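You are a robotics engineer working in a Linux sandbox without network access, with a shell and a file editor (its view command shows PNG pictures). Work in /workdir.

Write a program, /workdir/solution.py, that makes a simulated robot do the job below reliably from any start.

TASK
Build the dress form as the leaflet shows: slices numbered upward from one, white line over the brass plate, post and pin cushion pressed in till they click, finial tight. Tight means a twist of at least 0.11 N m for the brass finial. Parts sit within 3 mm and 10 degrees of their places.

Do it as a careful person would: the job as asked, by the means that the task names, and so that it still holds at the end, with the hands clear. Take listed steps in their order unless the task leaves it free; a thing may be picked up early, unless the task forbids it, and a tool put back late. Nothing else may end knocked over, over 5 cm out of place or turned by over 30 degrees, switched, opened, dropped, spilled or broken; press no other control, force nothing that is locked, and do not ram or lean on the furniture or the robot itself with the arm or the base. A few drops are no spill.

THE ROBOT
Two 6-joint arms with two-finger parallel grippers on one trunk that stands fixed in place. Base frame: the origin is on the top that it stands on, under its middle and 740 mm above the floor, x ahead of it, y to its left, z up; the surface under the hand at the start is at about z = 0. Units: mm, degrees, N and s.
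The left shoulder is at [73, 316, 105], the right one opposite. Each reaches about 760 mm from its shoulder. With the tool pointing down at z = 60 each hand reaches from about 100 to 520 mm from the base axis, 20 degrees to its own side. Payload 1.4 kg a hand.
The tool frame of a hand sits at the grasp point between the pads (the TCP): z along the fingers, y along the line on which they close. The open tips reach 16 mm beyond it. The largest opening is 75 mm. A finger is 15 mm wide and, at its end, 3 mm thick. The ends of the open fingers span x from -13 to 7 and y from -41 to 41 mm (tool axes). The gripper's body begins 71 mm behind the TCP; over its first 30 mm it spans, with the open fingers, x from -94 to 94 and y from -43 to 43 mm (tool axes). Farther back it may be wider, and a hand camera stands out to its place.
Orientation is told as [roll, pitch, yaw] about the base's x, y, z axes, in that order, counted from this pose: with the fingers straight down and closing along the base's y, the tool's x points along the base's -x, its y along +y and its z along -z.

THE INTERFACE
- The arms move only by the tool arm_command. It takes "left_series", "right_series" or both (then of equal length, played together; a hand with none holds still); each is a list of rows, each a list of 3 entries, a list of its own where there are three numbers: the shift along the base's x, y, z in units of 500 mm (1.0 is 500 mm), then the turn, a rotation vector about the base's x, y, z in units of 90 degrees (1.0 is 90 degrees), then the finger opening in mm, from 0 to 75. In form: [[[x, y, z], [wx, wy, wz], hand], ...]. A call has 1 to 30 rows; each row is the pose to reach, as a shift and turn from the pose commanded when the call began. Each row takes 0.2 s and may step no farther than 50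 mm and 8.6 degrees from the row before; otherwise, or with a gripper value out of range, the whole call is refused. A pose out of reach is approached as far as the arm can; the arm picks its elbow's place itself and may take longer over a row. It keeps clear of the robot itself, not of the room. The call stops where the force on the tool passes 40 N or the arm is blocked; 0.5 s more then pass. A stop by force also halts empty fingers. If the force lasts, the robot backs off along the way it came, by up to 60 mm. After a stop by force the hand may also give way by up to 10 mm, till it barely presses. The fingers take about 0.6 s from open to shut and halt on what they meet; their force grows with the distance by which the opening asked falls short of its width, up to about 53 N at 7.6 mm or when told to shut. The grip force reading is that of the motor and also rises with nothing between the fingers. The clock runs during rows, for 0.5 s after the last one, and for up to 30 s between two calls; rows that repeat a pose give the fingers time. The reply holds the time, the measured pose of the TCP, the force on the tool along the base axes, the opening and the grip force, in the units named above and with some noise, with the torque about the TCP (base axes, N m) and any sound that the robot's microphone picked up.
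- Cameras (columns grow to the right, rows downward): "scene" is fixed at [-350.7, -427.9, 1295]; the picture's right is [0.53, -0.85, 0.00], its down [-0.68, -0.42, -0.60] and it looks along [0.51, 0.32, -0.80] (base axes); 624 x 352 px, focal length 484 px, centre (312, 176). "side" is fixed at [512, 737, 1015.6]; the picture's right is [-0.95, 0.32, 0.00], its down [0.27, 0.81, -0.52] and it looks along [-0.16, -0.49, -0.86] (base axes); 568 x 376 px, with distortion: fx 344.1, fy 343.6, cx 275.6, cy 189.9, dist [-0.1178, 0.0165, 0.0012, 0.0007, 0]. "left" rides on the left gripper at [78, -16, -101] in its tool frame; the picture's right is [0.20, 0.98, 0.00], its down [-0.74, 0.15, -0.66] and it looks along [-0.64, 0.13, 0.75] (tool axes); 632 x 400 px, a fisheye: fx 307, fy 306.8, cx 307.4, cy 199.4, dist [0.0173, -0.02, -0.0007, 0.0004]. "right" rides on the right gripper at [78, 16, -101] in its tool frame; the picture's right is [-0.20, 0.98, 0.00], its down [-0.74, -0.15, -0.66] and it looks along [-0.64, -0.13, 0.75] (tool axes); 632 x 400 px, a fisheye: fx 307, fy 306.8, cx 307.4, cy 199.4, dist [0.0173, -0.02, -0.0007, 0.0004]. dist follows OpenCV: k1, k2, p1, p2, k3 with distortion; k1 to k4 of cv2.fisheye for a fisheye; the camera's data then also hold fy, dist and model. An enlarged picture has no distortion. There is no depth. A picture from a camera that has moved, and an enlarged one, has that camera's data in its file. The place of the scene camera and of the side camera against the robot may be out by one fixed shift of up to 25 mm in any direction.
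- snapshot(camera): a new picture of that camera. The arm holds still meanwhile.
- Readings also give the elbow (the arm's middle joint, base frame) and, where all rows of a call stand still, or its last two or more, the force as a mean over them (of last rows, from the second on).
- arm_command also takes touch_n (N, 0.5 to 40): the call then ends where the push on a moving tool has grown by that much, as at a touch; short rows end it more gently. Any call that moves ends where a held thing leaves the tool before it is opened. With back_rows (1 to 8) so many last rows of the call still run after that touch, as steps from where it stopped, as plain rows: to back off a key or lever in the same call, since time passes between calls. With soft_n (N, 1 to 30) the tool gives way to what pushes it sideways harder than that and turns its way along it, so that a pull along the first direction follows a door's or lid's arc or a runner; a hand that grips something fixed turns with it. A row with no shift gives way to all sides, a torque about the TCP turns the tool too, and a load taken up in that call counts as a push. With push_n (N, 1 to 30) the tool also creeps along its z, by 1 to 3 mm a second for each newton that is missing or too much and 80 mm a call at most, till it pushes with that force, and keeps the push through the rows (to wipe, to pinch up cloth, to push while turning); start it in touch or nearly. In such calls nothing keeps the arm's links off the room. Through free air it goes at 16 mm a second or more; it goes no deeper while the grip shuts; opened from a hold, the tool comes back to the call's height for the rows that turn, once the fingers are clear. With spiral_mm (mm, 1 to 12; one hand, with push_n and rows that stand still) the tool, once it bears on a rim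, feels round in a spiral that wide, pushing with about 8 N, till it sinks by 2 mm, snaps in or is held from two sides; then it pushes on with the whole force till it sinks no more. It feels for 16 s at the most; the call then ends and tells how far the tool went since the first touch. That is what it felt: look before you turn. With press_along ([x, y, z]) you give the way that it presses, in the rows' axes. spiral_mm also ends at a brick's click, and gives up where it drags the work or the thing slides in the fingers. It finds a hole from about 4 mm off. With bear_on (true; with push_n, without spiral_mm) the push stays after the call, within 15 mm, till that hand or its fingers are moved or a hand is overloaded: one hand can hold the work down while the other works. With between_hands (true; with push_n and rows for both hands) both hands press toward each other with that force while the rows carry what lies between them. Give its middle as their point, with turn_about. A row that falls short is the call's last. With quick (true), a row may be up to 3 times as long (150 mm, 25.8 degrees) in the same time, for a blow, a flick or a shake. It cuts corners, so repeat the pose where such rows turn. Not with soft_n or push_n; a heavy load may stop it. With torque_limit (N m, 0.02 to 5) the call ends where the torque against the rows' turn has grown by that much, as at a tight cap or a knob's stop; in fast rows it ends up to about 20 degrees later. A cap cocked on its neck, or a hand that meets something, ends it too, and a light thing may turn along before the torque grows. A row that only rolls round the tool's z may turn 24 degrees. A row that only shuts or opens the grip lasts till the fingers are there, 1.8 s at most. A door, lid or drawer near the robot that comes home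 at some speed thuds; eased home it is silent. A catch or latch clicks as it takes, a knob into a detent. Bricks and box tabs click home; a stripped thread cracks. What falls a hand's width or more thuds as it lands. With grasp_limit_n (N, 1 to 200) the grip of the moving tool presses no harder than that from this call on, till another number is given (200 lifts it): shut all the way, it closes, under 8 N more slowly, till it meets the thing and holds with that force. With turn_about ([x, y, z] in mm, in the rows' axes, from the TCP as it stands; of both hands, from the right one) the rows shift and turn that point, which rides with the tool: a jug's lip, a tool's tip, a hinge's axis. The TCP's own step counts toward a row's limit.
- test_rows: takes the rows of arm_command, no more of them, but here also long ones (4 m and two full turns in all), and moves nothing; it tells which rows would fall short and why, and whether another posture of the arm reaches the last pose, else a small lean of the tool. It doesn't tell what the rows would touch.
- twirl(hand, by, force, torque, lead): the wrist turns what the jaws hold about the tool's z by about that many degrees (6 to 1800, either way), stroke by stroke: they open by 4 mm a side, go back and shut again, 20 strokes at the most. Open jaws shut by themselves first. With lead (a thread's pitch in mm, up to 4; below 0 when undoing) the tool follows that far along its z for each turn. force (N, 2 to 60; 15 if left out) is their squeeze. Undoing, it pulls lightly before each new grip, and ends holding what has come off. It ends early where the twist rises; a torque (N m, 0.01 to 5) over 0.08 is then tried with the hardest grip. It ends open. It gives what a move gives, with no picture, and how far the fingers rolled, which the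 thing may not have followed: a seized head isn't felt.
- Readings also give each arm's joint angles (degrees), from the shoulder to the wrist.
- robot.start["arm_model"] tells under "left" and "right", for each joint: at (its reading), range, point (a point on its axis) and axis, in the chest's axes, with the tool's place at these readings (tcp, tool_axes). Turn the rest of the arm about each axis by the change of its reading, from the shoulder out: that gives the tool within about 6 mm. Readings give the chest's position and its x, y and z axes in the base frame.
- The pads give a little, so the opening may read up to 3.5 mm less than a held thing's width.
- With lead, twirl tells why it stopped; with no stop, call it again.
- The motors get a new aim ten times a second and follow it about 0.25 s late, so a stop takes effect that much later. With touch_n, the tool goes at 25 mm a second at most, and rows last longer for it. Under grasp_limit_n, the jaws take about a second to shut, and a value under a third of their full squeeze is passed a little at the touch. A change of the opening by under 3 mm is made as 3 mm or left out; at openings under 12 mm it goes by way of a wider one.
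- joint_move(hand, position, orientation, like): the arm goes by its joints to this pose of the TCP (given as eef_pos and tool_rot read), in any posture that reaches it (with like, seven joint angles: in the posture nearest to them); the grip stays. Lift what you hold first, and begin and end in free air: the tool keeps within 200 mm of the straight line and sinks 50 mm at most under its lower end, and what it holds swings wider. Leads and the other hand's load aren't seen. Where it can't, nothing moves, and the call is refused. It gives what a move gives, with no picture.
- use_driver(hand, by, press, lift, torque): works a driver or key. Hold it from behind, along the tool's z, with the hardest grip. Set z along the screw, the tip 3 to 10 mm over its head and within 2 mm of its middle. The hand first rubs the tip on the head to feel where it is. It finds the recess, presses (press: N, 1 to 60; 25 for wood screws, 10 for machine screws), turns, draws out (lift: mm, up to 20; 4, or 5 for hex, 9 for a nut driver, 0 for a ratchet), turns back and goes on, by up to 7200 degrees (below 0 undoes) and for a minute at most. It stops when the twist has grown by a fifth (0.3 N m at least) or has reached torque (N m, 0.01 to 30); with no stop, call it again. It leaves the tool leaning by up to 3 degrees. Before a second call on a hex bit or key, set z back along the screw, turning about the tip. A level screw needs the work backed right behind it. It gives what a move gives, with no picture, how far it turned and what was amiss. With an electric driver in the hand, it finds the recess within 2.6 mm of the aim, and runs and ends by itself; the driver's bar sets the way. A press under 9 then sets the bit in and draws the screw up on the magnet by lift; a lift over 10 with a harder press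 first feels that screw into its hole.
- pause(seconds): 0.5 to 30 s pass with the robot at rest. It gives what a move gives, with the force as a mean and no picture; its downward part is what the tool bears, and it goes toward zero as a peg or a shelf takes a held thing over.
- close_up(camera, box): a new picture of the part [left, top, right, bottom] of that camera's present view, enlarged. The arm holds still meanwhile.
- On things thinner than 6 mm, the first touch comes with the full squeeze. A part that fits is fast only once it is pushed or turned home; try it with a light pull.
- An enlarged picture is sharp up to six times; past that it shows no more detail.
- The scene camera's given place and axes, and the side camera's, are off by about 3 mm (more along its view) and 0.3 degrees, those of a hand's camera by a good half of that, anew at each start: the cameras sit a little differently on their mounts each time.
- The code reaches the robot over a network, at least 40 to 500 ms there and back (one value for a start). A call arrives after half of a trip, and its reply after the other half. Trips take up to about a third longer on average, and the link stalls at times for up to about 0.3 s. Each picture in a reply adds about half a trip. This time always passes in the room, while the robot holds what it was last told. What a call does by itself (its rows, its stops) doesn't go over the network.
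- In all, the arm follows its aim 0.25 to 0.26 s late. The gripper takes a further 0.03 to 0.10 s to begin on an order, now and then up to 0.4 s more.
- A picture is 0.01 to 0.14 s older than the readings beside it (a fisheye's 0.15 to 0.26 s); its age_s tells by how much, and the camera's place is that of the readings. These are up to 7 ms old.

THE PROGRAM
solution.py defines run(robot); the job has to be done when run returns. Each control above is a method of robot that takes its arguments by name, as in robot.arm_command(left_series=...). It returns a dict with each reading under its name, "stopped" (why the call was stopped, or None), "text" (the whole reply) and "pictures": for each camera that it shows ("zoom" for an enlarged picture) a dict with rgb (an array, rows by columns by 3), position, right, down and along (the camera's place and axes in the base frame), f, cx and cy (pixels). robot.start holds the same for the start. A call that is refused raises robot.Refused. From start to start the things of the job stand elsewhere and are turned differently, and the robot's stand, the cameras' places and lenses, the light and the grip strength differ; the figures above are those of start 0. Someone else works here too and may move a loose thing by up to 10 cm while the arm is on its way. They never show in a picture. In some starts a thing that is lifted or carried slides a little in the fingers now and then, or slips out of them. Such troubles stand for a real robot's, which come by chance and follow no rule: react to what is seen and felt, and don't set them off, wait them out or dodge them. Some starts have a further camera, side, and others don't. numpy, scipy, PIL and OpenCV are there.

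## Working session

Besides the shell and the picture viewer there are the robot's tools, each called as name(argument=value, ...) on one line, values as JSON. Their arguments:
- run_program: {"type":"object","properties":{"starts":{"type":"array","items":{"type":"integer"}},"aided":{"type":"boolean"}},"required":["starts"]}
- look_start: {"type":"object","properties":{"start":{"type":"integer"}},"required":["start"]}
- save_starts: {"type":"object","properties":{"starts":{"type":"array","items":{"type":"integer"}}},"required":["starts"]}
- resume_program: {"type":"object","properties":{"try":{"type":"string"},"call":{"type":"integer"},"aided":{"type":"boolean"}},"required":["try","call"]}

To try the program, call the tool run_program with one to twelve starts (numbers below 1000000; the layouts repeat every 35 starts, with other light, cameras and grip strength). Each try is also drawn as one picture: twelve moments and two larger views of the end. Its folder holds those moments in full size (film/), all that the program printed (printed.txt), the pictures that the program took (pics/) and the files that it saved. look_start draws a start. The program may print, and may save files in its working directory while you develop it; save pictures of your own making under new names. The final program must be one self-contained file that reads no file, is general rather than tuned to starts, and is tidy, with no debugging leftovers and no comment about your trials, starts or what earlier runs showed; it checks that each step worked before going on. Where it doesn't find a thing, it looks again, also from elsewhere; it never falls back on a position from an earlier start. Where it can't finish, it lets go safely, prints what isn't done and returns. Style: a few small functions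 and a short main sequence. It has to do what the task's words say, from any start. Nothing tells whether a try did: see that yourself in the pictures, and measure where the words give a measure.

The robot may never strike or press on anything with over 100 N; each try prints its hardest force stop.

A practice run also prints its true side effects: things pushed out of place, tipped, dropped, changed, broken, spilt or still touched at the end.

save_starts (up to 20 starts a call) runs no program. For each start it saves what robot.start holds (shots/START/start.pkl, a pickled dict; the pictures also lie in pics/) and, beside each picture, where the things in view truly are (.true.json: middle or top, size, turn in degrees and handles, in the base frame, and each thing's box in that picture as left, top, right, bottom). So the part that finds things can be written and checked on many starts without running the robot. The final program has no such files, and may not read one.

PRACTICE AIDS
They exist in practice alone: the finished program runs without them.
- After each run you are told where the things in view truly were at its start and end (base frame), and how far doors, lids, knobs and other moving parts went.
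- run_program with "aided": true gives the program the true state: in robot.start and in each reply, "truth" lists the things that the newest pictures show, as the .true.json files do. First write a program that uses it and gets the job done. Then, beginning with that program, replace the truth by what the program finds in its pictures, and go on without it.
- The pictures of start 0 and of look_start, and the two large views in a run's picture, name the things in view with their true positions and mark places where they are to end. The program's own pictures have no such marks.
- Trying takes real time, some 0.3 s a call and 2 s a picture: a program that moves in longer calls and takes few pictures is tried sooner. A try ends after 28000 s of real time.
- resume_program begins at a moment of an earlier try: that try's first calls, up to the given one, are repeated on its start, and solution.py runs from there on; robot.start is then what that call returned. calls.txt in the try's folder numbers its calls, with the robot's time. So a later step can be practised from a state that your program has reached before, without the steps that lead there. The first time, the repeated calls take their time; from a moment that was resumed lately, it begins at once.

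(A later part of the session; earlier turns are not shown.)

```bash
cd /workdir && cat src/j_job.py src/k_main.py
```

```text
# ---------------------------------------------------------------- the job

def watch(bench, arm, point, anew=False):
    """Brings the other arm's camera to where it sees a point from beside the working hand; anew asks for another side."""
    other = bench.other(arm)
    before = unit((other.pose @ other.mount())[:3, 3] - point)

    def dislike(sights, distances):
        hidden = 2 * (1 - np.abs(sights @ arm.pose[:3, 1])) * (arm.load is not bench.post)
        return distances / 120 + hidden + 3 * np.abs(sights[:, 2] - 0.35) + anew * 12 * (sights @ before) ** 8

    viewpoint(bench, other, around(point, 20), dislike)


def set_right(picture, guess, step):
    """Shifts a picture's pose till it shows a model where that is guessed to be. Tells if it shows it at all."""
    seen = locate(guess, tries=4, step=step)
    trace("side", guess.pictures[0], part=guess.model.name, pose=seen.pose, score=seen.score, was=guess.pose)
    if seen.score > 0.45:
        picture.pose = shifted(picture.pose, -guess.gone(seen.pose)[:3])
    return seen.score > 0.45


def side_view(bench, arm, point, aim):
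    """The other arm's picture of a point, set right by the target and the load; none if it does not show the load."""
    picture = bench.other(arm).close_up(point + 12 * UP, 55)
    eye = picture.eye
    if set_right(picture, aim([picture.without(arm.hulls, 3)], (6, 6, 6)), 2.0):
        bench.discord = picture.eye - eye
    seen = set_right(picture, Guess(arm.load, arm.pose @ arm.held, [picture.without(arm.hulls, 3)], (3, 3, 3, 0.3, 0.3, 0.3)), 1.5)
    return [picture.without(arm.hulls, 2)] if seen else []


def measure_pair(bench, arm, target, point, own):
    """Measures the load and what it goes on, near a point, in the same pictures."""
    part, hand, was = arm.load, arm.pose, bench.base.pose @ target.seat

    def aim(pictures, spread):
        load = [apply(hand @ arm.held, part.solid)]
        return Guess(target, found, [picture.without(load, 2) for picture in pictures], (*spread, 0.1, 0.1, 0.3), frame(at=point))

    found = was
    found = locate(aim([own], (4, 4, 1.5))).pose
    pictures = [own, *side_view(bench, arm, point, aim)]
    if part is bench.post:
        watch(bench, arm, point, anew=True)
        pictures += side_view(bench, arm, point, aim)
    if len(pictures) > 1:
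        found = locate(aim(pictures, (3, 3, 3))).pose
    guesses = [held_guess(arm, pictures), aim(pictures, (4, 4, 1.5 * len(pictures)))]
    (pose, found), met = fit_together(guesses, [guess.pose for guess in guesses], [0.01, 3, 3][:len(pictures)], 2.5 + 2 * (part is bench.post))
    trace("align", pictures[-3 + (len(pictures) > 2)] if len(pictures) > 2 else own, part=part.name, pose=pose, score=share(met[0]), was=hand @ arm.held, target=(target.name, found, share(met[1])), **({"side": pictures[-1]} if len(pictures) > 1 else {}))
    if min(map(share, met)) < 0.3:
        raise Failed(f"the {part.name} and the {target.name} are not seen as they should be")
    if target is bench.base:
        pose, found = shifted(np.array([pose, found]), UP * (was - found)[2, 3] * (part is bench.post))
    arm.held = inv(hand) @ pose
    bench.set_base(flat((found @ inv(target.seat))[:3, 3], heading(found[:3, 0])))


def align(bench, arm, target, place):
    """Holds the load at a place in the base's frame, as the cameras see it against the target."""
    for _ in range(6):
        was, held, point = bench.base.pose, arm.held, apply(bench.base.pose, place[:3, 3]) - 10 * UP
        arm.settle(was @ place @ inv(held), within=0.6)
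        own = arm.close_up(arm.pose[:3, 3] if arm.load is bench.post else point, 50)
        check_held(arm, own)
        if apart(held, arm.held)[0] < 5:
            measure_pair(bench, arm, target, point, own)
        error = inv(bench.base.pose @ place) @ arm.pose @ arm.held
        trace("error", arm, error=error[:3, 3], turn=rotvec(error))
        if norm(error[:3, 3] * [1, 1, 0.5]) < 1.5 and norm(rotvec(error)) < 1.5 and apart(was, bench.base.pose)[0] < 1:
            return
    if norm(error[:2, 3]) > 2.5 or norm(rotvec(error)) > 2.5:
        raise Failed(f"the {arm.load.name} cannot be held steady over its place")


def sink(arm, start, depth, steer=False):
    """Lowers the hand in small steps till it is so deep under a pose or gets no further. Tells if it got there."""
    lead, most = 0.0, 8 if steer else 12
    while (left := arm.pose[2, 3] - start[2, 3] + depth) > 1 and lead < most:
        was, by = arm.pose, min(3.5, left + 0.5)
        stopped = arm.line(shifted(arm.goal, 0.7 * steer * ((start - was) @ arm.held)[:3, 3] * [1, 1, 0] - by * UP))
        lead = most if stopped else max(0.0, lead + by + (arm.pose - was)[2, 3])
        trace("sink", arm, depth=(start - arm.pose)[2, 3], lead=lead, off=(arm.pose - start)[:2, 3], turn=rotvec(arm.pose @ inv(start)))
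    return lead < most


def wiggle(arm, axis):
    """Circles and twists the hand a little about an upright axis, with the push that is on it."""
    hand = arm.goal
    arm.follow([shifted(turned(hand, UP * 2.5 * np.sin(np.radians(a / 2)), axis), 3 * toward(a)) for a in range(0, 720, 45)] + [hand])
    trace("wiggle", arm)


def ease(arm, by):
    """Takes the push off the hand after it has been sunk onto something."""
    arm.line(shifted(arm.goal, by * UP))
    arm.reckon()


def depth_of(arm, entry):
    return (entry - arm.pose)[2, 3]


def press_home(arm):
    """Presses down ever harder till it clicks."""
    arm.aim = origin = arm.joints
    for force in range(6, 37, 5):
        if arm.clicked or arm.press(origin, force):
            break
        trace("press", arm, force=force)
    arm.press(arm.joints, 1)
    arm.reckon()
    return arm.clicked


def look_at_base(bench, arm):
    base, hiding = bench.base, [part.points for part in bench.parts if part.mounted]
    picture = arm.close_up(base.pose[:3, 3], 65).without(hiding)
    fit = locate_widely(Guess(base, base.pose, [picture], (6, 6, 1.5, 0.2, 0.2, 3)), np.outer(range(-24, 25, 6), UP), (12, 12, 0.8, 0.2, 0.2, 3))
    trace("base", picture, part="base", pose=fit.pose, score=fit.score, was=base.pose)
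    if fit.score < 0.4:
        base.lose(base.middle)
        raise Failed("the base is not where it was")
    bench.set_base(fit.pose)


def check_base(bench):
    """Measures where the base stands, from the side of its brass plate; seeks it if it is not there."""
    with contextlib.suppress(Failed):
        if bench.base.pose is not None:
            pose = bench.base.pose
            arm, wished = free_arm(bench, pose[:3, 3]), unit(UP - pose[:3, 0])
            viewpoint(bench, arm, around(pose[:3, 3], 40), lambda sights, distances: distances / 200 + 2 * norm(sights - wished))
            look_at_base(bench, arm)
    seek(bench, bench.base)
    bench.set_base(bench.base.pose)


def clear_way(bench):
    """Moves aside the parts that the turning base would hit or the finished form would shut in."""
    for part in bench.parts:
        for _ in range(3):
            seek(bench, part)
            distance, early = norm((part.points - bench.base.pose[:3, 3])[:, :2]).min(), part in (bench.cushion, bench.post)
            if distance > SWEEP and (early or distance > 250 or any(len(picks(bench, arm, part, True)[0]) for arm in bench.arms)):
                break
            restage(bench, part, grasps(part), preference(part, grasps(part), 15), True)


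def turn_base(bench):
    """Turns the base so that the arm can hold slices by their narrow way at the top of the post."""
    arm, base = bench.builder, bench.base
    by = wrap(heading(base.pose[:3, 3] - arm.foot) - heading(base.pose[:3, 1]), 180)
    if abs(by) < 20:
        return
    by -= 8 * np.sign(by)
    choices = np.array([pinch(UP * base.waist, azimuth, tilt, base.depth) for azimuth in range(0, 360, 90) for tilt in (0, 10, 20)])
    room = bench.room(arm, base, alone=True)
    sweep = np.array([turned(base.pose, UP * angle, base.pose[:3, 3]) @ choices for angle in np.linspace(0, by, 8)])
    cost = np.where(room.margin(np.concatenate([sweep, hover(sweep)]), 50) > 0, 0, np.inf).max(0) + strain(arm, sweep.reshape(-1, 4, 4)).reshape(8, -1).max(0)
    grasp = choices[cost.argmin()]
    arm.grip(50)
    bench.move(arm, hover(base.pose @ grasp))
    look_at_base(bench, arm)
    arm.settle(hover(base.pose @ grasp, 25))
    arm.line(base.pose @ grasp, step=6, rest=1)
    arm.grip(0, 40)
    hand = arm.pose
    arm.play(arm.joints_for(np.array([turned(hand, UP * angle, base.pose[:3, 3]) for angle in np.linspace(0, by, 20)])), rest=1)
    moved = arm.pose @ inv(hand) @ base.pose
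    bench.set_base(flat([*moved[:2, 3], base.pose[2, 3]], heading(moved[:3, 0])))
    arm.grip(50)
    arm.line(hover(arm.pose), rest=1)
    look_at_base(bench, arm)


def places_for(part, height):
    """A part's poses over its seat that are all the same to it, in the base's frame."""
    turns = [0] if part.number else range(0, 360, 90 if part.name == "post" else 15)
    return np.array([frame(at=UP * (height - part.seat[2, 3])) @ part.seat @ flat((0, 0, 0), turn) for turn in turns])


def entry_height(bench, part):
    """Height of a part's bottom, in the base's frame, as it comes to what it goes on."""
    return {bench.cushion: 11.5, bench.post: SOCKET}.get(part, POST)


def placing_costs(bench, room, part, choices):
    """For each grasp and each of the part's equal places: how awkward it is to bring the part there."""
    places = bench.base.pose @ places_for(part, entry_height(bench, part))
    hands = places[None] @ choices[:, None]
    costs = sum(strain(room.arm, shifted(hands, UP * up).reshape(-1, 4, 4)) for up in (18, -12)).reshape(hands.shape[:2])
    costs += np.abs(wrap(heading(-hands[..., :3, 0]) - heading(places[0, :3, 3] - room.arm.foot))) / 90
    costs += 9 * (part is bench.cushion) * (hands[..., 2, 2] > -0.87)
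    for i in range(len(choices)):
        for k in np.argsort(costs[i])[:4]:
            if costs[i, k] < 9 and room.margin([shifted(hands[i, k], UP * up) for up in (18, 4 if by_hole(part, choices[i]) else -8)], opening(part, choices[i])).min() >= 4:
                costs[i, np.arange(len(places)) != k] = np.inf
                break
        else:
            costs[i] = np.inf
    return costs


def fetch(bench, part):
    """Gets a part into the building arm's hand, held so that it can be mounted."""
    arm = bench.builder
    seek(bench, part)
    if part is bench.post:
        examine_post(bench)
    for _ in range(4):
        choices, room = grasps(part), bench.room(arm, part, alone=True)
        costs = placing_costs(bench, room, part, choices).min(1) + preference(part, choices, 10 if part is bench.cushion else 40)
        choices, costs = choices[np.isfinite(costs)], costs[np.isfinite(costs)]
        if not len(choices):
            raise Failed(f"the {part.name} cannot be brought to its place")
        total = costs + grasp_costs(room, part, part.pose @ choices, choices) + worn(part, choices)
        if total.min() < costs.min() + 6 + len(part.tried):
            trace("fetch", arm, part=part.name, cost=(total.min(), costs.min()), tilt=lean(choices[total.argmin()] @ np.diag([1, -1, -1, 1])))
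            take(bench, arm, part, choices[total.argmin()])
            return arm
        restage(bench, part, choices[costs < costs.min() + 3], costs[costs < costs.min() + 3])
    raise Failed(f"the {part.name} cannot be grasped the right way")


def summit(bench):
    """What shows of the post's upper end, as a thing to aim at."""
    post, last = bench.post, [part for part in bench.parts if part.mounted][-1]
    top = 0 if last is post else last.seat[2, 3] + last.height
    shape = [post.shape[post.shape[:, 2] > top]]
    if top > POST - 25:
        shape.append(last.shape + np.pad(last.seat[:3, 3], (0, 10)))
    return Thing("post", np.concatenate(shape), post.solid, seat=post.seat)


def bring(bench, arm, height):
    """Takes the load over its seat, in the way that suits the grasp. Returns its place at that height, in the base's frame."""
    part = arm.load
    costs = placing_costs(bench, bench.room(arm, part, alone=True), part, inv(arm.held)[None])[0]
    if not np.isfinite(costs).any():
        raise Failed(f"the {part.name} sits badly in the fingers")
    place = places_for(part, height)[costs.argmin()]
    bench.move(arm, shifted(bench.base.pose @ place @ inv(arm.held), UP * (entry_height(bench, part) + 18 - height)))
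    watch(bench, arm, apply(bench.base.pose, place[:3, 3]))
    check_held(arm)
    return place


def insert(bench, part, enter, above=5.0):
    """Fetches a part, holds it right over what it goes on and lets it enter there; if it does not, it is aimed anew."""
    arm, height = fetch(bench, part), entry_height(bench, part)
    for _ in range(4):
        place = bring(bench, arm, height + above)
        align(bench, arm, summit(bench) if height == POST else bench.base, place)
        entry, arm.sounds = shifted(bench.base.pose @ place @ inv(arm.held), -UP * above), ""
        if enter(bench, arm, entry):
            return release(arm)
        trace("STUCK", arm)
        arm.line(shifted(arm.goal, UP * (entry - arm.goal)[2, 3] + 18 * UP), step=5, rest=1)
        check_held(arm)
    raise Failed(f"the {part.name} does not go into its place")


def onto_pin(bench, arm, entry):
    sink(arm, entry, 0, steer=True)
    sink(arm, entry, 11.5)
    return press_home(arm)


def into_socket(bench, arm, entry):
    if sink(arm, entry, 4, steer=True) and not sink(arm, entry, SOCKET - 3):
        ease(arm, 8)
    return depth_of(arm, entry) > 14


def onto_tip(bench, arm, entry):
    sink(arm, entry, 0, steer=True)
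    if not sink(arm, entry, 9):
        ease(arm, 8)
    return depth_of(arm, entry) > 3


def over_post(bench, arm, entry):
    """Guides the load down the post as far as the hand can."""
    part = arm.load
    if by_hole(part, inv(arm.held)):
        return sink(arm, entry, 7.5, steer=True)
    room = bench.room(arm, *(other for other in bench.parts if other is not bench.post))
    depths = np.arange(1, POST - part.seat[2, 3], 3.0)
    clear = room.margin(shifted(entry, -UP * depths[:, None]), opening(part, inv(arm.held))) >= 4
    depth = depths[np.logical_and.accumulate(clear)].max(initial=8)
    if not sink(arm, entry, min(depth, 10), steer=True):
        return False
    if not sink(arm, entry, min(depth, 22)):
        wiggle(arm, bench.base.middle)
        ease(arm, 6)
        if not sink(arm, entry, min(depth, 22)):
            return False
    stopped = arm.line(shifted(arm.goal, UP * (depth_of(arm, entry) - depth)), step=5, touch_n=5)
    trace("down", arm, depth=depth_of(arm, entry), want=depth, off=(arm.pose - entry)[:2, 3], stopped=str(stopped))
    return True


def mount_cushion(bench, cushion):
    insert(bench, cushion, onto_pin)


def backed(hand, by):
    return shifted(hand, -by * hand[..., :3, 2])


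def mount_post(bench, post):
    """Stands the post in its socket, and then takes it by its top to press it home."""
    arm = bench.builder
    if post.pose is None or lean(post.pose) > 20:
        insert(bench, post, into_socket, 9)
    post.pose = bench.base.pose @ frame(at=UP * 4)
    choices = np.array([pinch(UP * (POST - below), azimuth, tilt, 9) for azimuth in range(0, 360, 90) for tilt in (10, 15, 20, 25) for below in (55, 65)])
    hands, radial = post.pose @ choices, heading(post.pose[:3, 3] - arm.foot)
    cost = strain(arm, hands) + strain(arm, backed(hands, 30)) + np.abs(choices[:, 2, 2] + 1) * 10 + np.abs(wrap(heading(-hands[:, :3, 0]) - radial)) / 30
    before = shifted(hands[cost.argmin()], -55 * toward(heading(-hands[cost.argmin(), :3, 0])) - 20 * UP)
    arm.grip(40)
    bench.move(arm, before)
    arm.settle(before, within=1.5)
    picture = arm.close_up(apply(post.pose, UP * 170), 45)
    fit = locate(Guess(post, post.pose, [picture], (5, 5, 0.3, 1.5, 1.5, 1), post.pose @ frame(at=UP * 200)), tries=4)
    trace("top", picture, part="post", pose=fit.pose, score=fit.score, was=post.pose)
    if fit.score < 0.35:
        post.lose(post.middle)
        raise Failed("the post does not stand in its socket")
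    arm.line(fit.pose @ choices[cost.argmin()], step=6, rest=1)
    arm.settle(fit.pose @ choices[cost.argmin()])
    holding = arm.grip(0) > 5
    arm.line(hands[cost.argmin()], step=2, rest=1)
    clicked = holding and press_home(arm)
    arm.grip(40)
    arm.line(before, rest=1)
    if not clicked:
        raise Failed("the post does not click")


def on_post(bench, part, height):
    """Looks from the side for a part on the post, at about a height over the base. Returns its pose or None."""
    pose = bench.base.pose @ places_for(part, height)[0]
    arm, point = bench.other(bench.builder), apply(pose, UP * part.height)
    viewpoint(bench, arm, around(point, 25), lambda sights, distances: distances / 250 + 2 * np.abs(sights[:, 2] - 0.65))
    post = apply(bench.base.pose, box((-5, 5), (-5, 5), (height + part.height, POST)).reshape(-1, 3))
    picture = arm.close_up(point, part.radius + 18)
    picture.pose = shifted(picture.pose, bench.discord)
    picture = picture.without([post, *bench.other(arm).hulls], 0.5)
    guess = Guess(part, pose, [picture], (2.5, 2.5, 3, 1, 1, 2 if part.number else 0.1))
    seated = height == part.seat[2, 3]
    fit = locate(guess) if seated else locate_widely(guess, itertools.product((0, 12, -12), (0, 12, -12), (0,)), (3, 3, 5, 6, 6, 6))
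    value = merit(bench, part, fit, [picture])
    trace("seat", picture, part=part.name, pose=fit.pose, score=fit.score, was=pose, merit=value)
    return fit.pose if max(value, fit.score - 0.05) > 0.4 and abs((fit.pose - pose)[2, 3]) < (5 if seated else 12) else None


def shake_down(bench, part):
    """Pinches a part that has caught on the post's tip, and wiggles it."""
    arm = free_arm(bench, part.middle)
    hand = pinch(part.middle, heading(part.middle - arm.foot), 45, 6)
    arm.grip(75)
    bench.move(arm, backed(hand, 45))
    arm.line(hand, step=6, rest=1)
    arm.grip(0, 6)
    wiggle(arm, part.middle)
    arm.grip(75)
    arm.line(backed(hand, 45), rest=1)


def settled(bench, part):
    """Tells if a part sits in its place on the post; one that has caught on the tip is shaken down first."""
    for _ in range(3):
        if on_post(bench, part, part.seat[2, 3]) is not None:
            return True
        part.pose = on_post(bench, part, SHOULDER_AT)
        if part.pose is None:
            break
        shake_down(bench, part)
    part.lose(*part.hints, bench.base.middle)
    return False


def mount_on_post(bench, part):
    """Threads a part on the post, unless it has got there already after it left the hand."""
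    if not (part.pose is None and part.tried and settled(bench, part)):
        insert(bench, part, over_post)
        part.pose = bench.base.pose @ part.seat
        if not settled(bench, part):
            raise Failed(f"the {part.name} is not in its place")


def finial_gap(bench, arm):
    """Measures the finial on the tip. Returns its height over the neck ring."""
    finial, ring = bench.finial, bench.parts[-2]
    picture = arm.close_up(finial.middle - 6 * UP, 40)
    fit = locate_widely(Guess(finial, flat(finial.pose[:3, 3]), [picture], (2, 2, 2, 0.3, 0.3, 0.1)), [(0, 0, 0)], (9, 9, 1, 0.3, 0.3, 0.1))
    trace("finial", picture, part="finial", pose=fit.pose, score=fit.score, was=flat(finial.pose[:3, 3]))
    if fit.score < 0.4:
        finial.lose(finial.middle)
        raise Failed("the finial is not on the tip")
    finial.pose = fit.pose
    below = locate(Guess(ring, flat([*fit.pose[:2, 3], ring.pose[2, 3]]), [picture.without([finial.points], 0.5)], (0.5, 0.5, 2, 0.3, 0.3, 0.1)))
    return (fit.pose - below.pose)[2, 3] - ring.height


def swing_range(bench, arm, hand):
    """The angles between which the hand can swing about the post's axis."""
    angles, room = np.arange(-52, 53, 4.0), bench.room(arm, *bench.parts[-3:], bench.post)
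    poses = np.array([turned(hand, UP * angle, bench.finial.middle) for angle in angles])
    free = (room.margin(poses, 36) >= 8) & (strain(arm, poses) + strain(arm, shifted(poses, -10 * UP)) < 2)
    stretches, _ = ndimage.label(free)
    angles = angles[stretches == stretches[len(angles) // 2]]
    if not free[len(free) // 2] or np.ptp(angles) < 30:
        raise Failed("no room to turn the finial")
    return angles.min(), angles.max()


def swing(arm, hand, axis, end, **options):
    """Swings the hand about an upright axis to an angle from a pose."""
    start = wrap(heading(arm.pose[:3, 1]) - heading(hand[:3, 1]))
    angles = np.linspace(start, end, int(abs(end - start) / (4 if options else 7)) + 2)[1:]
    arm.reckon()
    return arm.follow([turned(hand, UP * angle, axis) for angle in angles], rest=2, **options)


def stroke(arm, hand, axis, start, end, torque):
    """Turns the finial by one stroke. Tells if that was ended by the torque."""
    swing(arm, hand, axis, start)
    arm.settle(turned(hand, UP * start, axis), 1.2, 3)
    arm.grip(0, 40)
    T0 = arm.value("wrist_torque")
    stopped = swing(arm, shifted(hand, -0.5 * UP), axis, end, torque_limit=torque)
    trace("swing", arm, a=wrap(heading(arm.pose[:3, 1]) - heading(hand[:3, 1])), T0=100 * T0, T=100 * arm.value("wrist_torque"), stopped=str(stopped))
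    arm.grip(36)
    return "torque" in str(stopped)


def mount_finial(bench, finial):
    """Sets the finial on the tip and screws it down till two strokes in a row end at the torque."""
    if finial.tried and finial.last_pose[2, 3] > POST / 2:
        finial.pose = on_post(bench, finial, finial.last_pose[2, 3] - bench.base.pose[2, 3])
    if finial.pose is None or finial.pose[2, 3] < POST / 2:
        insert(bench, finial, onto_tip)
    arm, stops = free_arm(bench, finial.middle), 0

    def hand():
        return pinch(apply(finial.pose, UP * 9), heading(finial.middle - arm.foot), 65, 6)

    arm.grip(36)
    bench.move(arm, backed(hand(), 45))
    finial_gap(bench, arm)
    low, high = swing_range(bench, arm, hand())
    arm.line(hand(), step=8, rest=1)
    try:
        for _ in range(int(4000 / (high - low))):
            gap = finial_gap(bench, arm)
            trace("gap", round(gap, 1))
            if stops >= 2 and gap < 4.5:
                return
            if stops >= 2:
                stroke(arm, hand(), finial.middle, low, high, 0.35)
                stops = 0
            else:
                stops = (stops + 1) * stroke(arm, hand(), finial.middle, high, low, 0.18)
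        raise Failed("the finial does not get tight")
    finally:
        arm.reckon()
        arm.line(backed(arm.pose, 45), rest=1)


# ---------------------------------------------------------------- the main sequence

def mount(bench, part):
    steps = {bench.cushion: mount_cushion, bench.post: mount_post, bench.finial: mount_finial}
    steps.get(part, mount_on_post)(bench, part)
    part.mounted, part.pose = True, bench.base.pose @ part.seat


def locate_all(bench):
    """Takes a closer look for whatever the survey did not show."""
    for thing in (bench.base, *bench.parts):
        seek(bench, thing)
    examine_post(bench)


def free_hands(bench):
    """Puts back what the hands hold, or notes where it has left them."""
    for arm in bench.arms:
        arm.reckon()
        if arm.load and arm.empty:
            arm.load.lose(arm.pose[:3, 3], arm.load.middle)
            arm.load = None
            arm.line(hover(arm.pose, 30), rest=1)
        elif arm.load:
            put_back(bench, arm)


def persist(bench, step, *args, attempts=7):
    """Does a step; where it goes wrong, frees the hands, looks at the base and tries again."""
    for attempt in range(attempts):
        try:
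            if attempt:
                free_hands(bench)
            if attempt and step is not survey:
                check_base(bench)
            return step(bench, *args)
        except (Failed, bench.arms[0].robot.Refused) as failure:
            print("Trying again:", failure)
            trace("FAILED", failure)
    raise Missing(f"it went wrong {attempts} times")


def leave(bench):
    """Takes both hands, empty, away from the work."""
    with contextlib.suppress(Failed):
        free_hands(bench)
    for arm in bench.arms:
        with contextlib.suppress(Failed):
            bench.park(arm)


def run(robot):
    bench = Bench(robot)
    try:
        persist(bench, survey)
        persist(bench, locate_all)
        persist(bench, clear_way)
        persist(bench, turn_base)
        for part in bench.parts:
            persist(bench, mount, part)
        print("The dress form is built.")
    except Missing as reason:
        print(f"Giving up, as {reason}. Not mounted:", ", ".join(part.name for part in bench.parts if not part.mounted))
    leave(bench)
```

```bash
cd /workdir && cat src/f_things.py src/e_fit.py && cat devlib.py
```

```text
# ---------------------------------------------------------------- the kit
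# A part's origin is on its axis, in its bottom face; a slice's x runs along its white line.
# The base's origin is on the socket's axis, on top of the plate; the brass plate lies toward its -x.

SECTIONS = [(23, 27, 40), (25, 29, 42), (25, 29, 42), (24.5, 26.5, 39.5), (23, 22, 35), (21, 19, 30), (22, 19, 30.5),
            (25, 21, 33), (32, 22, 36), (30, 23, 38), (23, 23, 41), (17.5, 19, 42), (15.5, 16.5, 26)]
SLICE, HOLE, PLATE, SOCKET, POST, SHOULDER_AT, BOARD = 13.0, 5.27, 10.0, 23.0, 258.0, 243.2, 8.0
PIN, BOARD_SIZE, LEAFLET, SWEEP = np.array([0.0, -56.0, 0.0]), np.array([300.0, 290.0]), 420, 94
NUMERALS = [  # the print on the labels, 16 x 16 dots each
    "00c001c007c007c001c001c001c001c001c001c001c001c001c001c001c000c0",
    "03c007e00ff00e700e700e70007000e001e001c00380078007000ff00ff00ff0",
    "038007e00fe00e700e7000f001e001e000e000700e700e700ef00fe007e00000",
    "01e003e003e003e007e007e006e006e00ee00ee00ef00ff00ff000e000e00060",
    "07e00fe00fe00e000e800fe00ff00e70007000700e700e700ef00fe007e00000",
    "07001f801fc039c039c038003f803f803fc039c039c039c039c01f9c1f9c0000",
    "0ff00ff00ff000f000e000e001c001c003c00380038003800780070007000700",
    "038007e00ff00e700e700ff007e007e00ff00e700e700e700ff007e007e00000",
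    "06001f803fc039c039c039c039c03fc01fc00dc001c039c039c03f9c1f9c0000",
    "0c701cfc7dfc7dde1dce1dce1dce1dce1dce1dce1dce1dce1dde1dfc1cfc0000",
    "06180e383ef83ef80e380e380e380e380e380e380e380e380e380e380e380618",
    "1c783cfc7dfe7dce1dce1dce1c0e1c1c1c3c1c381c701ce01ce01dfe1dfe19fe"]


@dataclass(eq=False)
class Thing:
    name: str
    shape: np.ndarray                 # edge samples
    solid: np.ndarray                 # points on its surface
    waist: float = 0.0                # the height at which it is pinched
    depth: float = 0.0                # how far the fingertips may reach below that
    seat: np.ndarray = None           # its place in the base's frame
    discs: list = field(default_factory=list)
    number: int = 0
    rests: tuple = (0,)               # the angles at which its axis can lean on a level floor
    tint: tuple = None                # its brightness, redness and yellowness against the boards
    pose: np.ndarray = None
    mounted: bool = False
    former: np.ndarray = None         # while its pose is unknown: its last one, which the arms still avoid
    hints: list = field(default_factory=list)      # and places where it may be
    tried: list = field(default_factory=list)      # the grasps by which it has been taken
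    missed: list = field(default_factory=list)     # the places where it turned out not to be

    def lose(self, *hints):
        self.missed.append(self.middle)
        self.former, self.pose, self.hints = self.last_pose, None, [hint * [1, 1, 0] for hint in hints]

    @property
    def last_pose(self):
        return self.former if self.pose is None else self.pose

    @property
    def height(self):
        return self.solid[:, 2].max()

    @property
    def points(self):
        return apply(self.last_pose, self.solid)

    @property
    def middle(self):
        return apply(self.last_pose, UP * self.height / 2)

    @property
    def radius(self):
        return norm(self.solid - UP * self.height / 2).max()


def skin(outlines):
    return np.concatenate([outline[::3] for outline in outlines])


def label_of(number):
    """Middle and half size of a slice's label."""
    return np.array([0, -(SECTIONS[number][2] + 6) / 2, SLICE]), 7.57 if number == 12 else 9.07


def hole_and_line(front):
    line = edge([(front, 2.13, SLICE), (7.35, 2.13, SLICE), (7.35, -2.13, SLICE), (front, -2.13, SLICE)], bright=1)
    return np.concatenate([patch((-HOLE, HOLE), (-HOLE, HOLE), SLICE, -1), line])


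def any_slice():
    """What all slices have in common."""
    sides = [edge([(9 * side, -20 - 4 * side, SLICE), (9 * side, -20 + 4 * side, SLICE)], bright=1, step=1) for side in (-1, 1)]
    return Thing("slice", np.concatenate([hole_and_line(20), *sides]), skin([oval(z, 23, 23, 36) for z in (0, SLICE)]))


def body_slice(number):
    outlines = [oval(z, *SECTIONS[k], power=2.3) for z, k in ((0, number - 1), (SLICE, number))]
    (_, y, _), half = label_of(number)
    marks = [hole_and_line(SECTIONS[number][0] - 0.5), patch((-half, half), (y - half, y + half), SLICE, 1)]
    return Thing(f"slice {number}", np.concatenate([loft(outlines), *marks]), skin(outlines), 7, 6.2,
                 flat(UP * (SOCKET + 39 + SLICE * (number - 1)), 180), number=number)


def turned_part(name, profile, waist, depth, seat, hole=True, **more):
    outlines = [oval(z, radius) for radius, z in profile]
    bore = [rim(oval(profile[-1][1] - 0.8, 7.5), UP, UP, -1), rim(oval(0.8, 7.5), -UP, -UP)] if hole else []
    return Thing(name, np.concatenate([loft(outlines), *bore]), skin(outlines[::1 + len(outlines) // 8]),
                 waist, depth, frame(at=seat), **more)


def dome(radius, z, height):
    return [(radius * np.cos(a), z + height * np.sin(a)) for a in np.radians(np.arange(5, 90, 5))]


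def square_loft(profile):
    """The edges of a square column whose half width and height follow a profile."""
    rows, turns = [], rot(np.arange(4)[:, None] * UP * 90)
    faces = [-UP, *(unit(np.array([z - y, 0, a - b])) for (a, y), (b, z) in zip(profile, profile[1:])), UP]
    for turn, next_turn in zip(turns, np.roll(turns, -1, 0)):
        for (a, y), (b, z), face in zip(profile, profile[1:], faces[1:]):
            rows.append(edge([turn @ (a, a, y), turn @ (b, b, z)], turn @ face, next_turn @ face, step=1.0))
        for (a, z), below, above in zip(profile, faces, faces[1:]):
            rows.append(edge([turn @ (a, -a, z), turn @ (a, a, z)], turn @ below, turn @ above, step=1.0))
    return np.concatenate(rows)


def square_post():
    tip = loft([oval(z, radius) for radius, z in ((2.8, SHOULDER_AT + 4), (2.8, POST - 1.6), (1.8, POST))])
    bar = square_loft([(3.7, 0), (5, 1.3), (5, SHOULDER_AT), (3.1, SHOULDER_AT + 2.9)])
    near_an_end = np.abs(bar[:, 2] - SHOULDER_AT / 2) > SHOULDER_AT / 2 - 14
    shape = [bar[near_an_end | (bar[:, 2] % 6 < 1)], tip[tip[:, 2] > SHOULDER_AT + 4]]
    solid = np.concatenate([filled(box((-5, 5), (-5, 5), (0, SHOULDER_AT)), 11), [UP * POST]])
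    return Thing("post", np.concatenate(shape), solid, 125, seat=frame(), rests=(90,))


def base_plate():
    corners = [(35, 55), (-35, 55), (-35, -55), (35, -55)]
    outline = np.concatenate([(x, y, 0) + 25 * toward(90 * k + np.arange(0.0, 91, 15)) for k, (x, y) in enumerate(corners)])
    pin = loft([oval(z, radius)[::3] + PIN for radius, z in ((3.9, 0), (3.9, 10.5), (2.9, 11.5))])
    shape = [square_loft([(15.9, 0), (15.9, SOCKET)]), patch((-5.1, 5.1), (-5.1, 5.1), SOCKET, -1, 0.8),
             patch((-50.7, -32.6), (-27.9, 27.9), 0.3, 1), pin]
    return Thing("base", np.concatenate(shape), outline, 15, 10, frame())


def tray():
    """A board on which parts lie."""
    corners = box(*np.outer(BOARD_SIZE, [-0.5, 0.5]), (0, BOARD))
    ring = corners[[0, 1, 1, 0, 0], [0, 0, 1, 1, 0]]
    shape = [edge([a[k], b[k]], unit(np.cross(b[k] - a[k], UP)), face, step=6) for a, b in zip(ring, ring[1:]) for k, face in enumerate((-UP, UP))]
    return Thing("board", np.concatenate(shape), corners.reshape(-1, 3))


def kit():
    """The loose things, in the leaflet's order."""
    top = SOCKET + 39 + 12 * SLICE
    cushion = turned_part("pin cushion", [(18, 0), (18, 14), *dome(18.6, 14, 14.2)], 8, 7, PIN, hole=False,
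                          rests=(0, 90), tint=(-0.15, 0.5, -0.28))
    cushion.shape = np.concatenate([cushion.shape, rim(oval(14, 18.1), oval(0, 1), oval(0, 1))])
    return [cushion,
            square_post(),
            turned_part("collar", [(15, 0.6), (15, 8.2), (14.2, 9)], 5, 4.2, UP * SOCKET, rests=(0, 90), tint=(0.05, 0, 0.47)),
            turned_part("stem", [(13, 0), (15, 4), (15, 12), (14, 16), (11.5, 19), (22, 25), (22, 30)], 27.5, 9, UP * (SOCKET + 9),
                        discs=[(25, 21.9), (12, 14.7), (4, 14.7)], rests=(0, 72, 180), tint=(-0.25, 0.05, -0.06)),
            *map(body_slice, range(1, 13)),
            turned_part("neck", [(14, 0.8), (14, 17), (13, 18)], 10, 8, UP * top, rests=(0, 90), tint=(0.27, -0.17, -0.14)),
            turned_part("neck ring", [(16, 0.8), (16, 6.5), (14.5, 8)], 4.5, 3.7, UP * (top + 18),
                        rests=(0, 90), tint=(-0.13, 0.05, -0.07)),
            turned_part("finial", [(12, 0), (12, 17.2), *dome(12.4, 17.2, 12.5)], 11, 7, UP * (top + 26), hole=False,
                        rests=(0, 90), tint=(0.05, 0.02, 0.57))]


MARKS = any_slice()


# ---------------------------------------------------------------- fitting known shapes to pictures
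# A shape is a table of samples: point, tangent (zero on a smooth wall), the normals of the two faces
# that meet there, and 1 or -1 where the left side is known to be brighter or darker.

def edge(corners, normal=UP, other=None, bright=0, step=2.0):
    """Samples along straight lines."""
    corners, rows = np.array(corners, float), []
    for a, b in zip(corners, corners[1:]):
        count = max(2, int(norm(b - a) / step))
        rows += [[*(a + (b - a) * (i + 0.5) / count), *unit(b - a), *normal, *(normal if other is None else other), bright]
                 for i in range(count)]
    return np.array(rows)


def patch(xs, ys, z, bright, step=1.5):
    """The rim of a rectangle that is brighter or darker than the face it lies on."""
    return edge([(xs[i], ys[j], z) for i, j in ((0, 0), (1, 0), (1, 1), (0, 1), (0, 0))], bright=bright, step=step)


def oval(z, front, back=None, side=None, power=2.0):
    """A level, counter-clockwise outline around the z axis."""
    x, y, _ = toward(np.arange(0.0, 360, 5)).T
    sizes = np.where(x > 0, front, back or front), side or front
    radius = (np.abs(x) ** power + np.abs(y) ** power) ** (-1 / power)
    return np.stack([x * radius * sizes[0], y * radius * sizes[1], 0 * x + z], 1)


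def along(outline):
    return unit(np.roll(outline, -1, -2) - np.roll(outline, 1, -2))


def rim(outline, normal, other, bright=0):
    every = max(1, round(1.5 / norm(outline[1] - outline[0])))
    columns = np.broadcast_arrays(outline, along(outline), normal, other)
    return np.hstack([*columns, np.full((len(outline), 1), bright)])[::every]


def loft(outlines):
    """Samples of the solid between outlines, given from the bottom up."""
    rings = np.array(outlines)
    walls = unit(np.cross(along(rings[:-1] + rings[1:]), rings[1:] - rings[:-1]))
    faces = [-UP, *walls, UP]
    rows = [rim(ring, below, above) for ring, below, above in zip(rings, faces, faces[1:])
            if np.mean(np.sum(below * above, -1)) < 0.8]
    for low, high, wall in zip(rings, rings[1:], walls):
        count = int(norm(high - low).mean() / 1.5) + 1
        rows += [np.hstack([low + (high - low) * (i + 0.5) / count, 0 * wall, wall, wall, 0 * wall[:, :1]])
                 for i in range(count)]
    return np.concatenate(rows)


def in_sight(shape, eye, discs):
    """The samples that show as an edge from the eye, with their tangents; discs (z, radius) may hide them."""
    points, tangents, normal, other = np.split(shape[:, :12], 4, 1)
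    view = unit(eye - points)
    facing = np.maximum(np.sum(normal * view, 1), np.sum(other * view, 1))
    smooth = ~tangents.any(1)
    seen = np.where(smooth, np.abs(facing) < 0.045, facing > 0.04)
    for z, radius in discs:
        way = (z - points[:, 2]) / (view[:, 2] + 1e-9)
        seen &= (way < 0.1) | (norm((points + way[:, None] * view)[:, :2]) > radius)
    across = unit(np.where(smooth[:, None], normal, np.cross(view, tangents)))
    return points[seen], across[seen], np.cross(across, view)[seen], shape[seen, 12]


def seen_edges(model, pose, picture):
    """Evenly spread points on the model's edges that a picture shows: points, directions across and ahead, brighter side."""
    points, across, ahead, bright = in_sight(model.shape, apply(inv(pose), picture.eye), model.discs)
    points, across, ahead = apply(pose, points), across @ pose[:3, :3].T, ahead @ pose[:3, :3].T
    pixels = picture.project(points)
    cells = np.rint(pixels / max(1, picture.focal[0] / norm(pose[:3, 3] - picture.eye)))
    keep = np.unique(cells @ [1e5, 1], return_index=True)[1]
    keep = np.sort(keep[picture.shows(pixels[keep])])
    return points[keep], across[keep], ahead[keep], bright[keep]


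def edge_offsets(model, pose, picture, reach):
    """Where the picture has each edge of the model: points, directions across, offsets (mm), and clarity."""
    points, across, ahead, bright = seen_edges(model, pose, picture)
    if len(points) < 8:
        return np.zeros((0, 3)), np.zeros((0, 3)), np.zeros(0), np.zeros(0)
    at = picture.project(points)
    by_across, by_ahead = picture.project(points + np.array([across, ahead])) - at
    scale = np.median(norm(by_across))
    step = max(reach / 10, 0.35 / scale)
    offsets = np.arange(-12, 13) * step
    line = at[:, None] + offsets[:, None] * by_across[:, None]
    image = picture.smoothed(step * scale)
    colours = np.mean([picture.colours(line + side * by_ahead[:, None], image) for side in (-0.6, 0, 0.6)], 0)
    change = colours[:, 2:] - colours[:, :-2]
    strength = np.where(bright[:, None], bright[:, None] * change.sum(2) / 1.7, norm(change)).clip(0)
    strength *= picture.shows(line[:, 1:-1]) * max(1, 1 / (step * scale))
    rows = np.arange(len(at))
    best = 1 + (np.sqrt(strength) * np.exp(-(offsets[1:-1] / (12 * step)) ** 2))[:, 1:-1].argmax(1)
    before, peak, after = (strength[rows, best + i] for i in (-1, 0, 1))
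    between_steps = np.clip((after - before) / np.maximum(2 * (2 * peak - before - after), 1e-6), -1, 1)
    clarity = peak ** 2 / (peak ** 2 + 0.08 ** 2) * (peak >= np.maximum(before, after))
    return points, across, offsets[best + 1] + between_steps * step, clarity


@dataclass
class Guess:
    """A rough pose of a model. spread tells how far it may be out: shifts along and turns about the pivot's axes."""
    model: object
    pose: np.ndarray
    pictures: list
    spread: tuple
    pivot: np.ndarray = None

    def __post_init__(self):
        self.pivot = frame(at=self.pose[:3, 3]) if self.pivot is None else self.pivot

    def centre(self, pose):
        return (pose @ inv(self.pose) @ self.pivot)[:3, 3]

    def gone(self, pose):
        return np.concatenate([self.centre(pose) - self.pivot[:3, 3], rotvec(pose @ inv(self.pose))])

    @property
    def firmness(self):
        axes = block_diag(self.pivot[:3, :3], self.pivot[:3, :3])
        return axes * np.array(self.spread, float) ** -2.0 @ axes.T


def fit_together(guesses, starts, play, reach):
    """Moves models onto their edges in the same views, each of which may be out by its play (mm).

    Returns the poses and, for each model, how well each of its edge points is met.
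    """
    poses, shifts, views = list(starts), np.zeros((len(play), 3)), 6 * len(guesses)
    firmness = block_diag(*(guess.firmness for guess in guesses), np.diag(np.repeat(play, 3) ** -2.0))
    grain = min(norm(guesses[0].pivot[:3, 3] - picture.eye) / picture.focal[0] for picture in guesses[0].pictures)
    for span in np.geomspace(reach, min(reach, 1.0), 4).repeat(2):
        rows, centres = [], [guess.centre(pose) for guess, pose in zip(guesses, poses)]
        for k, (guess, pose) in enumerate(zip(guesses, poses)):
            for i, picture in enumerate(guess.pictures):
                points, across, offsets, clarity = edge_offsets(guess.model, shifted(pose, shifts[i]), picture, span)
                slopes = np.zeros((len(points), len(firmness)))
                slopes[:, 6 * k:6 * k + 6] = np.hstack([across, np.radians(np.cross(points - centres[k], across))])
                slopes[:, views + 3 * i:views + 3 * i + 3] = across
                rows.append((slopes, offsets, clarity, np.full(len(points), k)))
        slopes, offsets, clarity, owner = map(np.concatenate, zip(*rows))
        gone = np.concatenate([guess.gone(pose) for guess, pose in zip(guesses, poses)] + [shifts.ravel()])
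        step, width = np.zeros(len(firmness)), max(span / 4, grain / 2)
        for scale in (2 * width, width, width, width):
            weight = clarity / (1 + ((offsets - slopes @ step) / scale) ** 2) ** 2 / (9 * width ** 2)
            step = np.linalg.solve(slopes.T * weight @ slopes + firmness, slopes.T @ (weight * offsets) - firmness @ gone)
        poses = [shifted(turned(pose, by[3:], centre), by[:3]) for pose, centre, by in zip(poses, centres, step[:views].reshape(-1, 6))]
        shifts += step[views:].reshape(-1, 3)
    met = clarity * np.exp(-((offsets - slopes @ step) / max(0.6, 1.2 * grain)) ** 2)
    return poses, [met[owner == k] for k in range(len(guesses))]


def share(met):
    return float(met.sum() / max(20, len(met)))


def likely_poses(guess, step):
    """The shifted poses within a guess's spread that lay most of its edges on edges of the pictures, with their merits."""
    counts = (2.2 * np.array(guess.spread[:3]) / step).astype(int)
    grid = (np.moveaxis(np.indices(2 * counts + 1), 0, -1) - counts) * step
    moves, total, seen = grid.reshape(-1, 3) @ guess.pivot[:3, :3].T, 0.0, 0
    for picture in guess.pictures:
        points, _, ahead, _ = seen_edges(guess.model, guess.pose, picture)
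        every = len(points) // 150 + 1
        if len(points) > 8:
            points, ahead, seen = points[::every], ahead[::every], seen + len(points)
            at = picture.project(points)
            angle, slopes = np.radians(2 * heading(picture.project(points + ahead) - at)), picture.project(points + np.eye(3)[:, None]) - at
            lines = picture.colours(at + np.tensordot(moves, slopes, 1), picture.lines(step * np.median(norm(slopes).max(0))))
            total = total + every * (lines[..., 0] @ np.cos(angle) + lines[..., 1] @ np.sin(angle))
    merit = np.reshape(total - 0.01 * max(seen, 1) * norm(grid / guess.spread[:3]).ravel() ** 2, grid.shape[:3])
    peaks = np.flatnonzero(merit == ndimage.maximum_filter(merit, 5))
    return [(merit.flat[i], guess, shifted(guess.pose, moves[i])) for i in peaks[np.argsort(-merit.flat[peaks])[:2]]]


@dataclass
class Fit:
    """A model's pose, the share of its edges that are met there, and the weight of that evidence."""
    pose: np.ndarray
    score: float
    weight: float


def locate(*guesses, tries=2, step=1.0):
    """The best fit of a model near any of some guesses."""
    starts, fits = sorted((start for guess in guesses for start in likely_poses(guess, step)), key=lambda start: -start[0]), []
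    for _, guess, start in starts[:tries]:
        play = [0.7 if len(guess.pictures) > 1 else 0.01] * len(guess.pictures)
        (pose,), (met,) = fit_together([guess], [start], play, 2.5 * step)
        doubt = 0.005 * guess.gone(pose) @ guess.firmness @ guess.gone(pose)
        fits.append(Fit(pose, share(met), np.sum(met - 0.35 - doubt)))
    return max(fits, key=lambda fit: fit.weight)


def locate_widely(guess, turns, spread):
    """Like locate; where the model is not plainly there, it is also sought farther off and turned about the pivot's axes."""
    fit, axes = locate(guess), guess.pivot[:3, :3]
    if fit.score > 0.75:
        return fit
    wide = [Guess(guess.model, turned(guess.pose, axes @ turn, guess.pivot[:3, 3]), guess.pictures, spread, guess.pivot) for turn in turns]
    other = locate(*wide, tries=8, step=2.0).pose
    other = locate(Guess(guess.model, other, guess.pictures, guess.spread, frame(axes, guess.centre(other))))
    return other if other.weight > 1.2 * fit.weight and other.score > fit.score + 0.04 else fit
import pickle, glob, os, numpy as np, cv2
import lib
from lib import *
from truth import truth
class R: pass
def mk(d):
    p=Picture.__new__(Picture); p.__dict__.update(d); p._smoothed={}; return p
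def load(k, redo=False):
    cache=f'/workdir/data/cal{k}.pkl'
    f=sorted(glob.glob(f'/workdir/runs/*_start{k}/survey.pkl'))[0]
    start,ds=pickle.load(open(f,'rb'))
    r=R(); r.start=start
    arms=[Arm(r,'left'),Arm(r,'right')]
    if os.path.exists(cache) and not redo:
        errs,ds,points=pickle.load(open(cache,'rb'))
        for a,e in zip(arms,errs): a.errors=e
        pics=[mk(d) for d in ds]
    else:
        pics=[mk(d) for d in ds]
        points=calibrate(arms,pics)
        for p in pics: p._free=None
        pickle.dump(([a.errors for a in arms],[p.__dict__ for p in pics],points),open(cache,'wb'))
    return arms,pics,points
def save(name,rgb):
    cv2.imwrite(f'/workdir/v/{name}.png',np.ascontiguousarray(np.clip(rgb,0,255).astype(np.uint8)[...,::-1]))
def mosaic(pics,xs,ys,z):
    P=np.stack([*np.meshgrid(xs,ys,indexing='ij'),np.full((len(xs),len(ys)),float(z))],-1)
    best=np.zeros(P.shape[:2]); img=np.zeros(P.shape,np.float32)
    for p in pics:
        px=p.project(P); d=P-p.eye
        res=p.focal[0]/norm(d)*np.abs(unit(d)[...,2])*p.shows(px)
        m=res>best; img[m]=p.colours(px)[m]; best=np.maximum(best,res)
    return img

class M:
    def __init__(s,shape,discs=()): s.shape,s.discs=shape,discs
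def draw(model,pose,pic,size=None,crop=None):
    im=pic.rgb.copy(); k=1
    pts=in_sight(model.shape,apply(inv(pose),pic.eye),model.discs)[0]
    px=pic.project(apply(pose,pts))
    if crop:
        c=pic.project(apply(pose,model.shape[:,:3].mean(0))); h=max(12,crop*pic.focal[0]/norm(pose[:3,3]-pic.eye)); k=size/(2*h)
        A=np.array([[k,0,size/2-k*c[0]],[0,k,size/2-k*c[1]]]); im=cv2.warpAffine(im,A,(size,size),flags=cv2.INTER_CUBIC); px=px@A[:,:2].T+A[:,2]
    elif size:
        k=size/im.shape[1]; im=cv2.resize(im,None,fx=k,fy=k,interpolation=cv2.INTER_AREA); px=(px+.5)*k-.5
    for u,v in px: cv2.circle(im,(int(u*16),int(v*16)),16,(0,255,255),-1,cv2.LINE_AA,4)
    return im
def sheet(name,ims,C):
    ims=list(ims)
    while len(ims)%C: ims.append(0*ims[0])
    save(name,np.vstack([np.hstack(ims[i:i+C]) for i in range(0,len(ims),C)]))
def text(im,s,row=0):
    cv2.putText(im,s,(3,13+14*row),0,.45,(255,255,0),1,cv2.LINE_AA); return im
np.set_printoptions(suppress=True,linewidth=220,precision=2)
def getlog(n,k='*'):
    f=open(glob.glob(f'/workdir/runs/{n:03d}_start{k}/log.pkl')[0],'rb'); out=[]
    def pic(d):
        p=mk(d)
        if p.rgb.ndim<3: p.rgb=cv2.imdecode(p.rgb,1)
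        if 'mask' in d: p._free=np.unpackbits(d['mask'])[:p.rgb.shape[0]*p.rgb.shape[1]].reshape(p.rgb.shape[:2])>0
        return p
    while True:
        try: t,d,m=pickle.load(f)
        except EOFError: return out
        if 'side' in m: m['side']=pic(m['side'])
        out.append((t,pic(d),m))
KIT={p.name:p for p in kit()+[base_plate()]}
def overlay(pic,items,size=400):
    im=pic.rgb.copy(); im[~pic.free]=(im[~pic.free]*.6+[30,0,0]).astype(np.uint8)
    k=size/im.shape[1]; im=cv2.resize(im,(size,int(im.shape[0]*k)),interpolation=cv2.INTER_AREA)
    for (model,pose),c in zip(items,[(0,255,255),(255,255,0),(255,0,255)]*20):
        px=(pic.project(apply(pose,in_sight(model.shape,apply(inv(pose),pic.eye),model.discs)[0]))+.5)*k-.5
        for u,v in px: cv2.circle(im,(int(u*16),int(v*16)),12,c,-1,cv2.LINE_AA,4)
    out=np.zeros((size,size,3),np.uint8); out[:len(im)]=im[:size]
    return out
def show(n,idx,k='*',size=400,C=4,name='a'):
    L=getlog(n,k); ims=[]
    for i in idx:
        t,p,m=L[i]; items=[(KIT[m['part']],m['pose'])] if 'pose' in m else []
        if 'target' in m: items.append((KIT[m['target'][0]],m['target'][1]))
        for q in [p]+([m['side']] if 'side' in m else []): ims.append(text(overlay(q,items,size),f"#{i} {t} {m.get('part')} {m.get('score',0):.2f}"))
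    sheet(name,ims,C)
lib.trace=lambda *a,**k: print('  ',*a,k or '')
def bench_for(k):
    arms,pics,P=load(k)
    b=Bench(arms[0].robot); b.arms=arms
    return b,pics,P
def mapped(k,redo=False):
    b,pics,P=bench_for(k); f=f'/workdir/data/map{k}.pkl'
    if redo or not os.path.exists(f):
        map_table(b,pics,P); pickle.dump((b.arms[0].stand,b.centre,b.wood,b.floor.heights,b.fixed.heights,b.sheet),open(f,'wb'))
    else:
        L,b.centre,b.wood,fl,fx,b.sheet=pickle.load(open(f,'rb')); b.floor,b.fixed=Ground(fl),Ground(fx)
        for a in b.arms: a.stand=L
        for p in pics: p.pose=L@p.pose
    return b,pics
STARTS=(0,2,4,5,7,8,9,12,13,16,17,18)
def true_parts(k):
    """name -> (middle, truth entry) in the calibrated frame"""
    s=pickle.load(open('/workdir/data/gauge.pkl','rb'))[k]; out={}
    for t in truth(k):
        c=np.array(t['centre'],float); w=(c[0]+1j*c[1])*s[0]+s[1]
        if 'slice' in t['name']:
            cands=[n for n in range(1,13) if ['blue','pink','yellow','green'][(n-1)%4] in t['name']]
            n='slice %d'%min(cands,key=lambda n: abs(np.ptp(KIT[f'slice {n}'].solid[:,1])-t['size'][0])+abs(np.ptp(KIT[f'slice {n}'].solid[:,0])-t['size'][1]))
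        else: n=next((m for m in ('neck ring','collar','stem','neck','cushion','finial','post') if m in t['name']),t['name'])
        out[n]=(np.array([w.real,w.imag,c[2]]),dict(t,yaw=t['yaw']+np.degrees(np.angle(s[0]))))
    return out
def searched(k):
    b,pics=mapped(k); f=f'/tmp/search{k}.pkl'; c=b.centre
    if os.path.exists(f):
        L=pickle.load(open(f,'rb')); oh=lib.overhead; it=iter(L); lib.overhead=lambda *a:next(it); S=Search(b,pics,c,560,.34); lib.overhead=oh
    else:
        oh=lib.overhead; L=[]; lib.overhead=lambda *a:(L.append(oh(*a)),L[-1])[1]; S=Search(b,pics,c,560,.34); lib.overhead=oh; pickle.dump(L,open(f,'wb'))
    return b,pics,S
def ckpt(n,k,call=None):
    import gzip
    fs=sorted(glob.glob(f'/workdir/runs/{n:03d}_start{k}/ckpt_{call or "*"}_*.pkz'),key=lambda f:int(f.split('_')[-2]))
    s=pickle.load(gzip.open(fs[-1],'rb')); r=R(); r.start={**s['start'][1],'pictures':s['start'][2]}; b=Bench(r)
    un=lambda o: Ground(o[1]) if o[0]=='Ground' else o[1]
    for a,d in zip(b.arms,s['arms']):
        a.__dict__.update({k:un(v) for k,v in d.items()}); T=links(a.aim,a.foot)[-1]; q=a.aim
        a.reply={**r.start,a.name+'_eef_pos':T[:3,3],a.name+'_tool_rot':Rotation.from_matrix(T[:3,:3]@DOWN).as_euler('xyz',degrees=True),a.name+'_joint angles':[-a.side*q[0],q[1],0,q[2],q[3],90+a.side*q[4],a.side*q[5]]}
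    b.__dict__.update({k:un(v) for k,v in s['bench'].items()})
    for p,d in zip(b.parts+[b.base],s['parts']): p.__dict__.update(d)
    return b
_L={}
def log(n,k):
    if (n,k) not in _L: _L.clear(); _L[n,k]=getlog(n,k)
    return _L[n,k]
def shows(items,size=300,C=4):
    ims=[]
    for n,k,i in items:
        t,p,m=log(n,k)[i]; it=[(KIT[m['part']],m['pose'])] if 'pose' in m else []
        ims.append(text(overlay(p,it,size),f"{k}#{i} {t} {m.get('part')} {m.get('score',0):.2f}"))
    sheet('a',ims,C)
```

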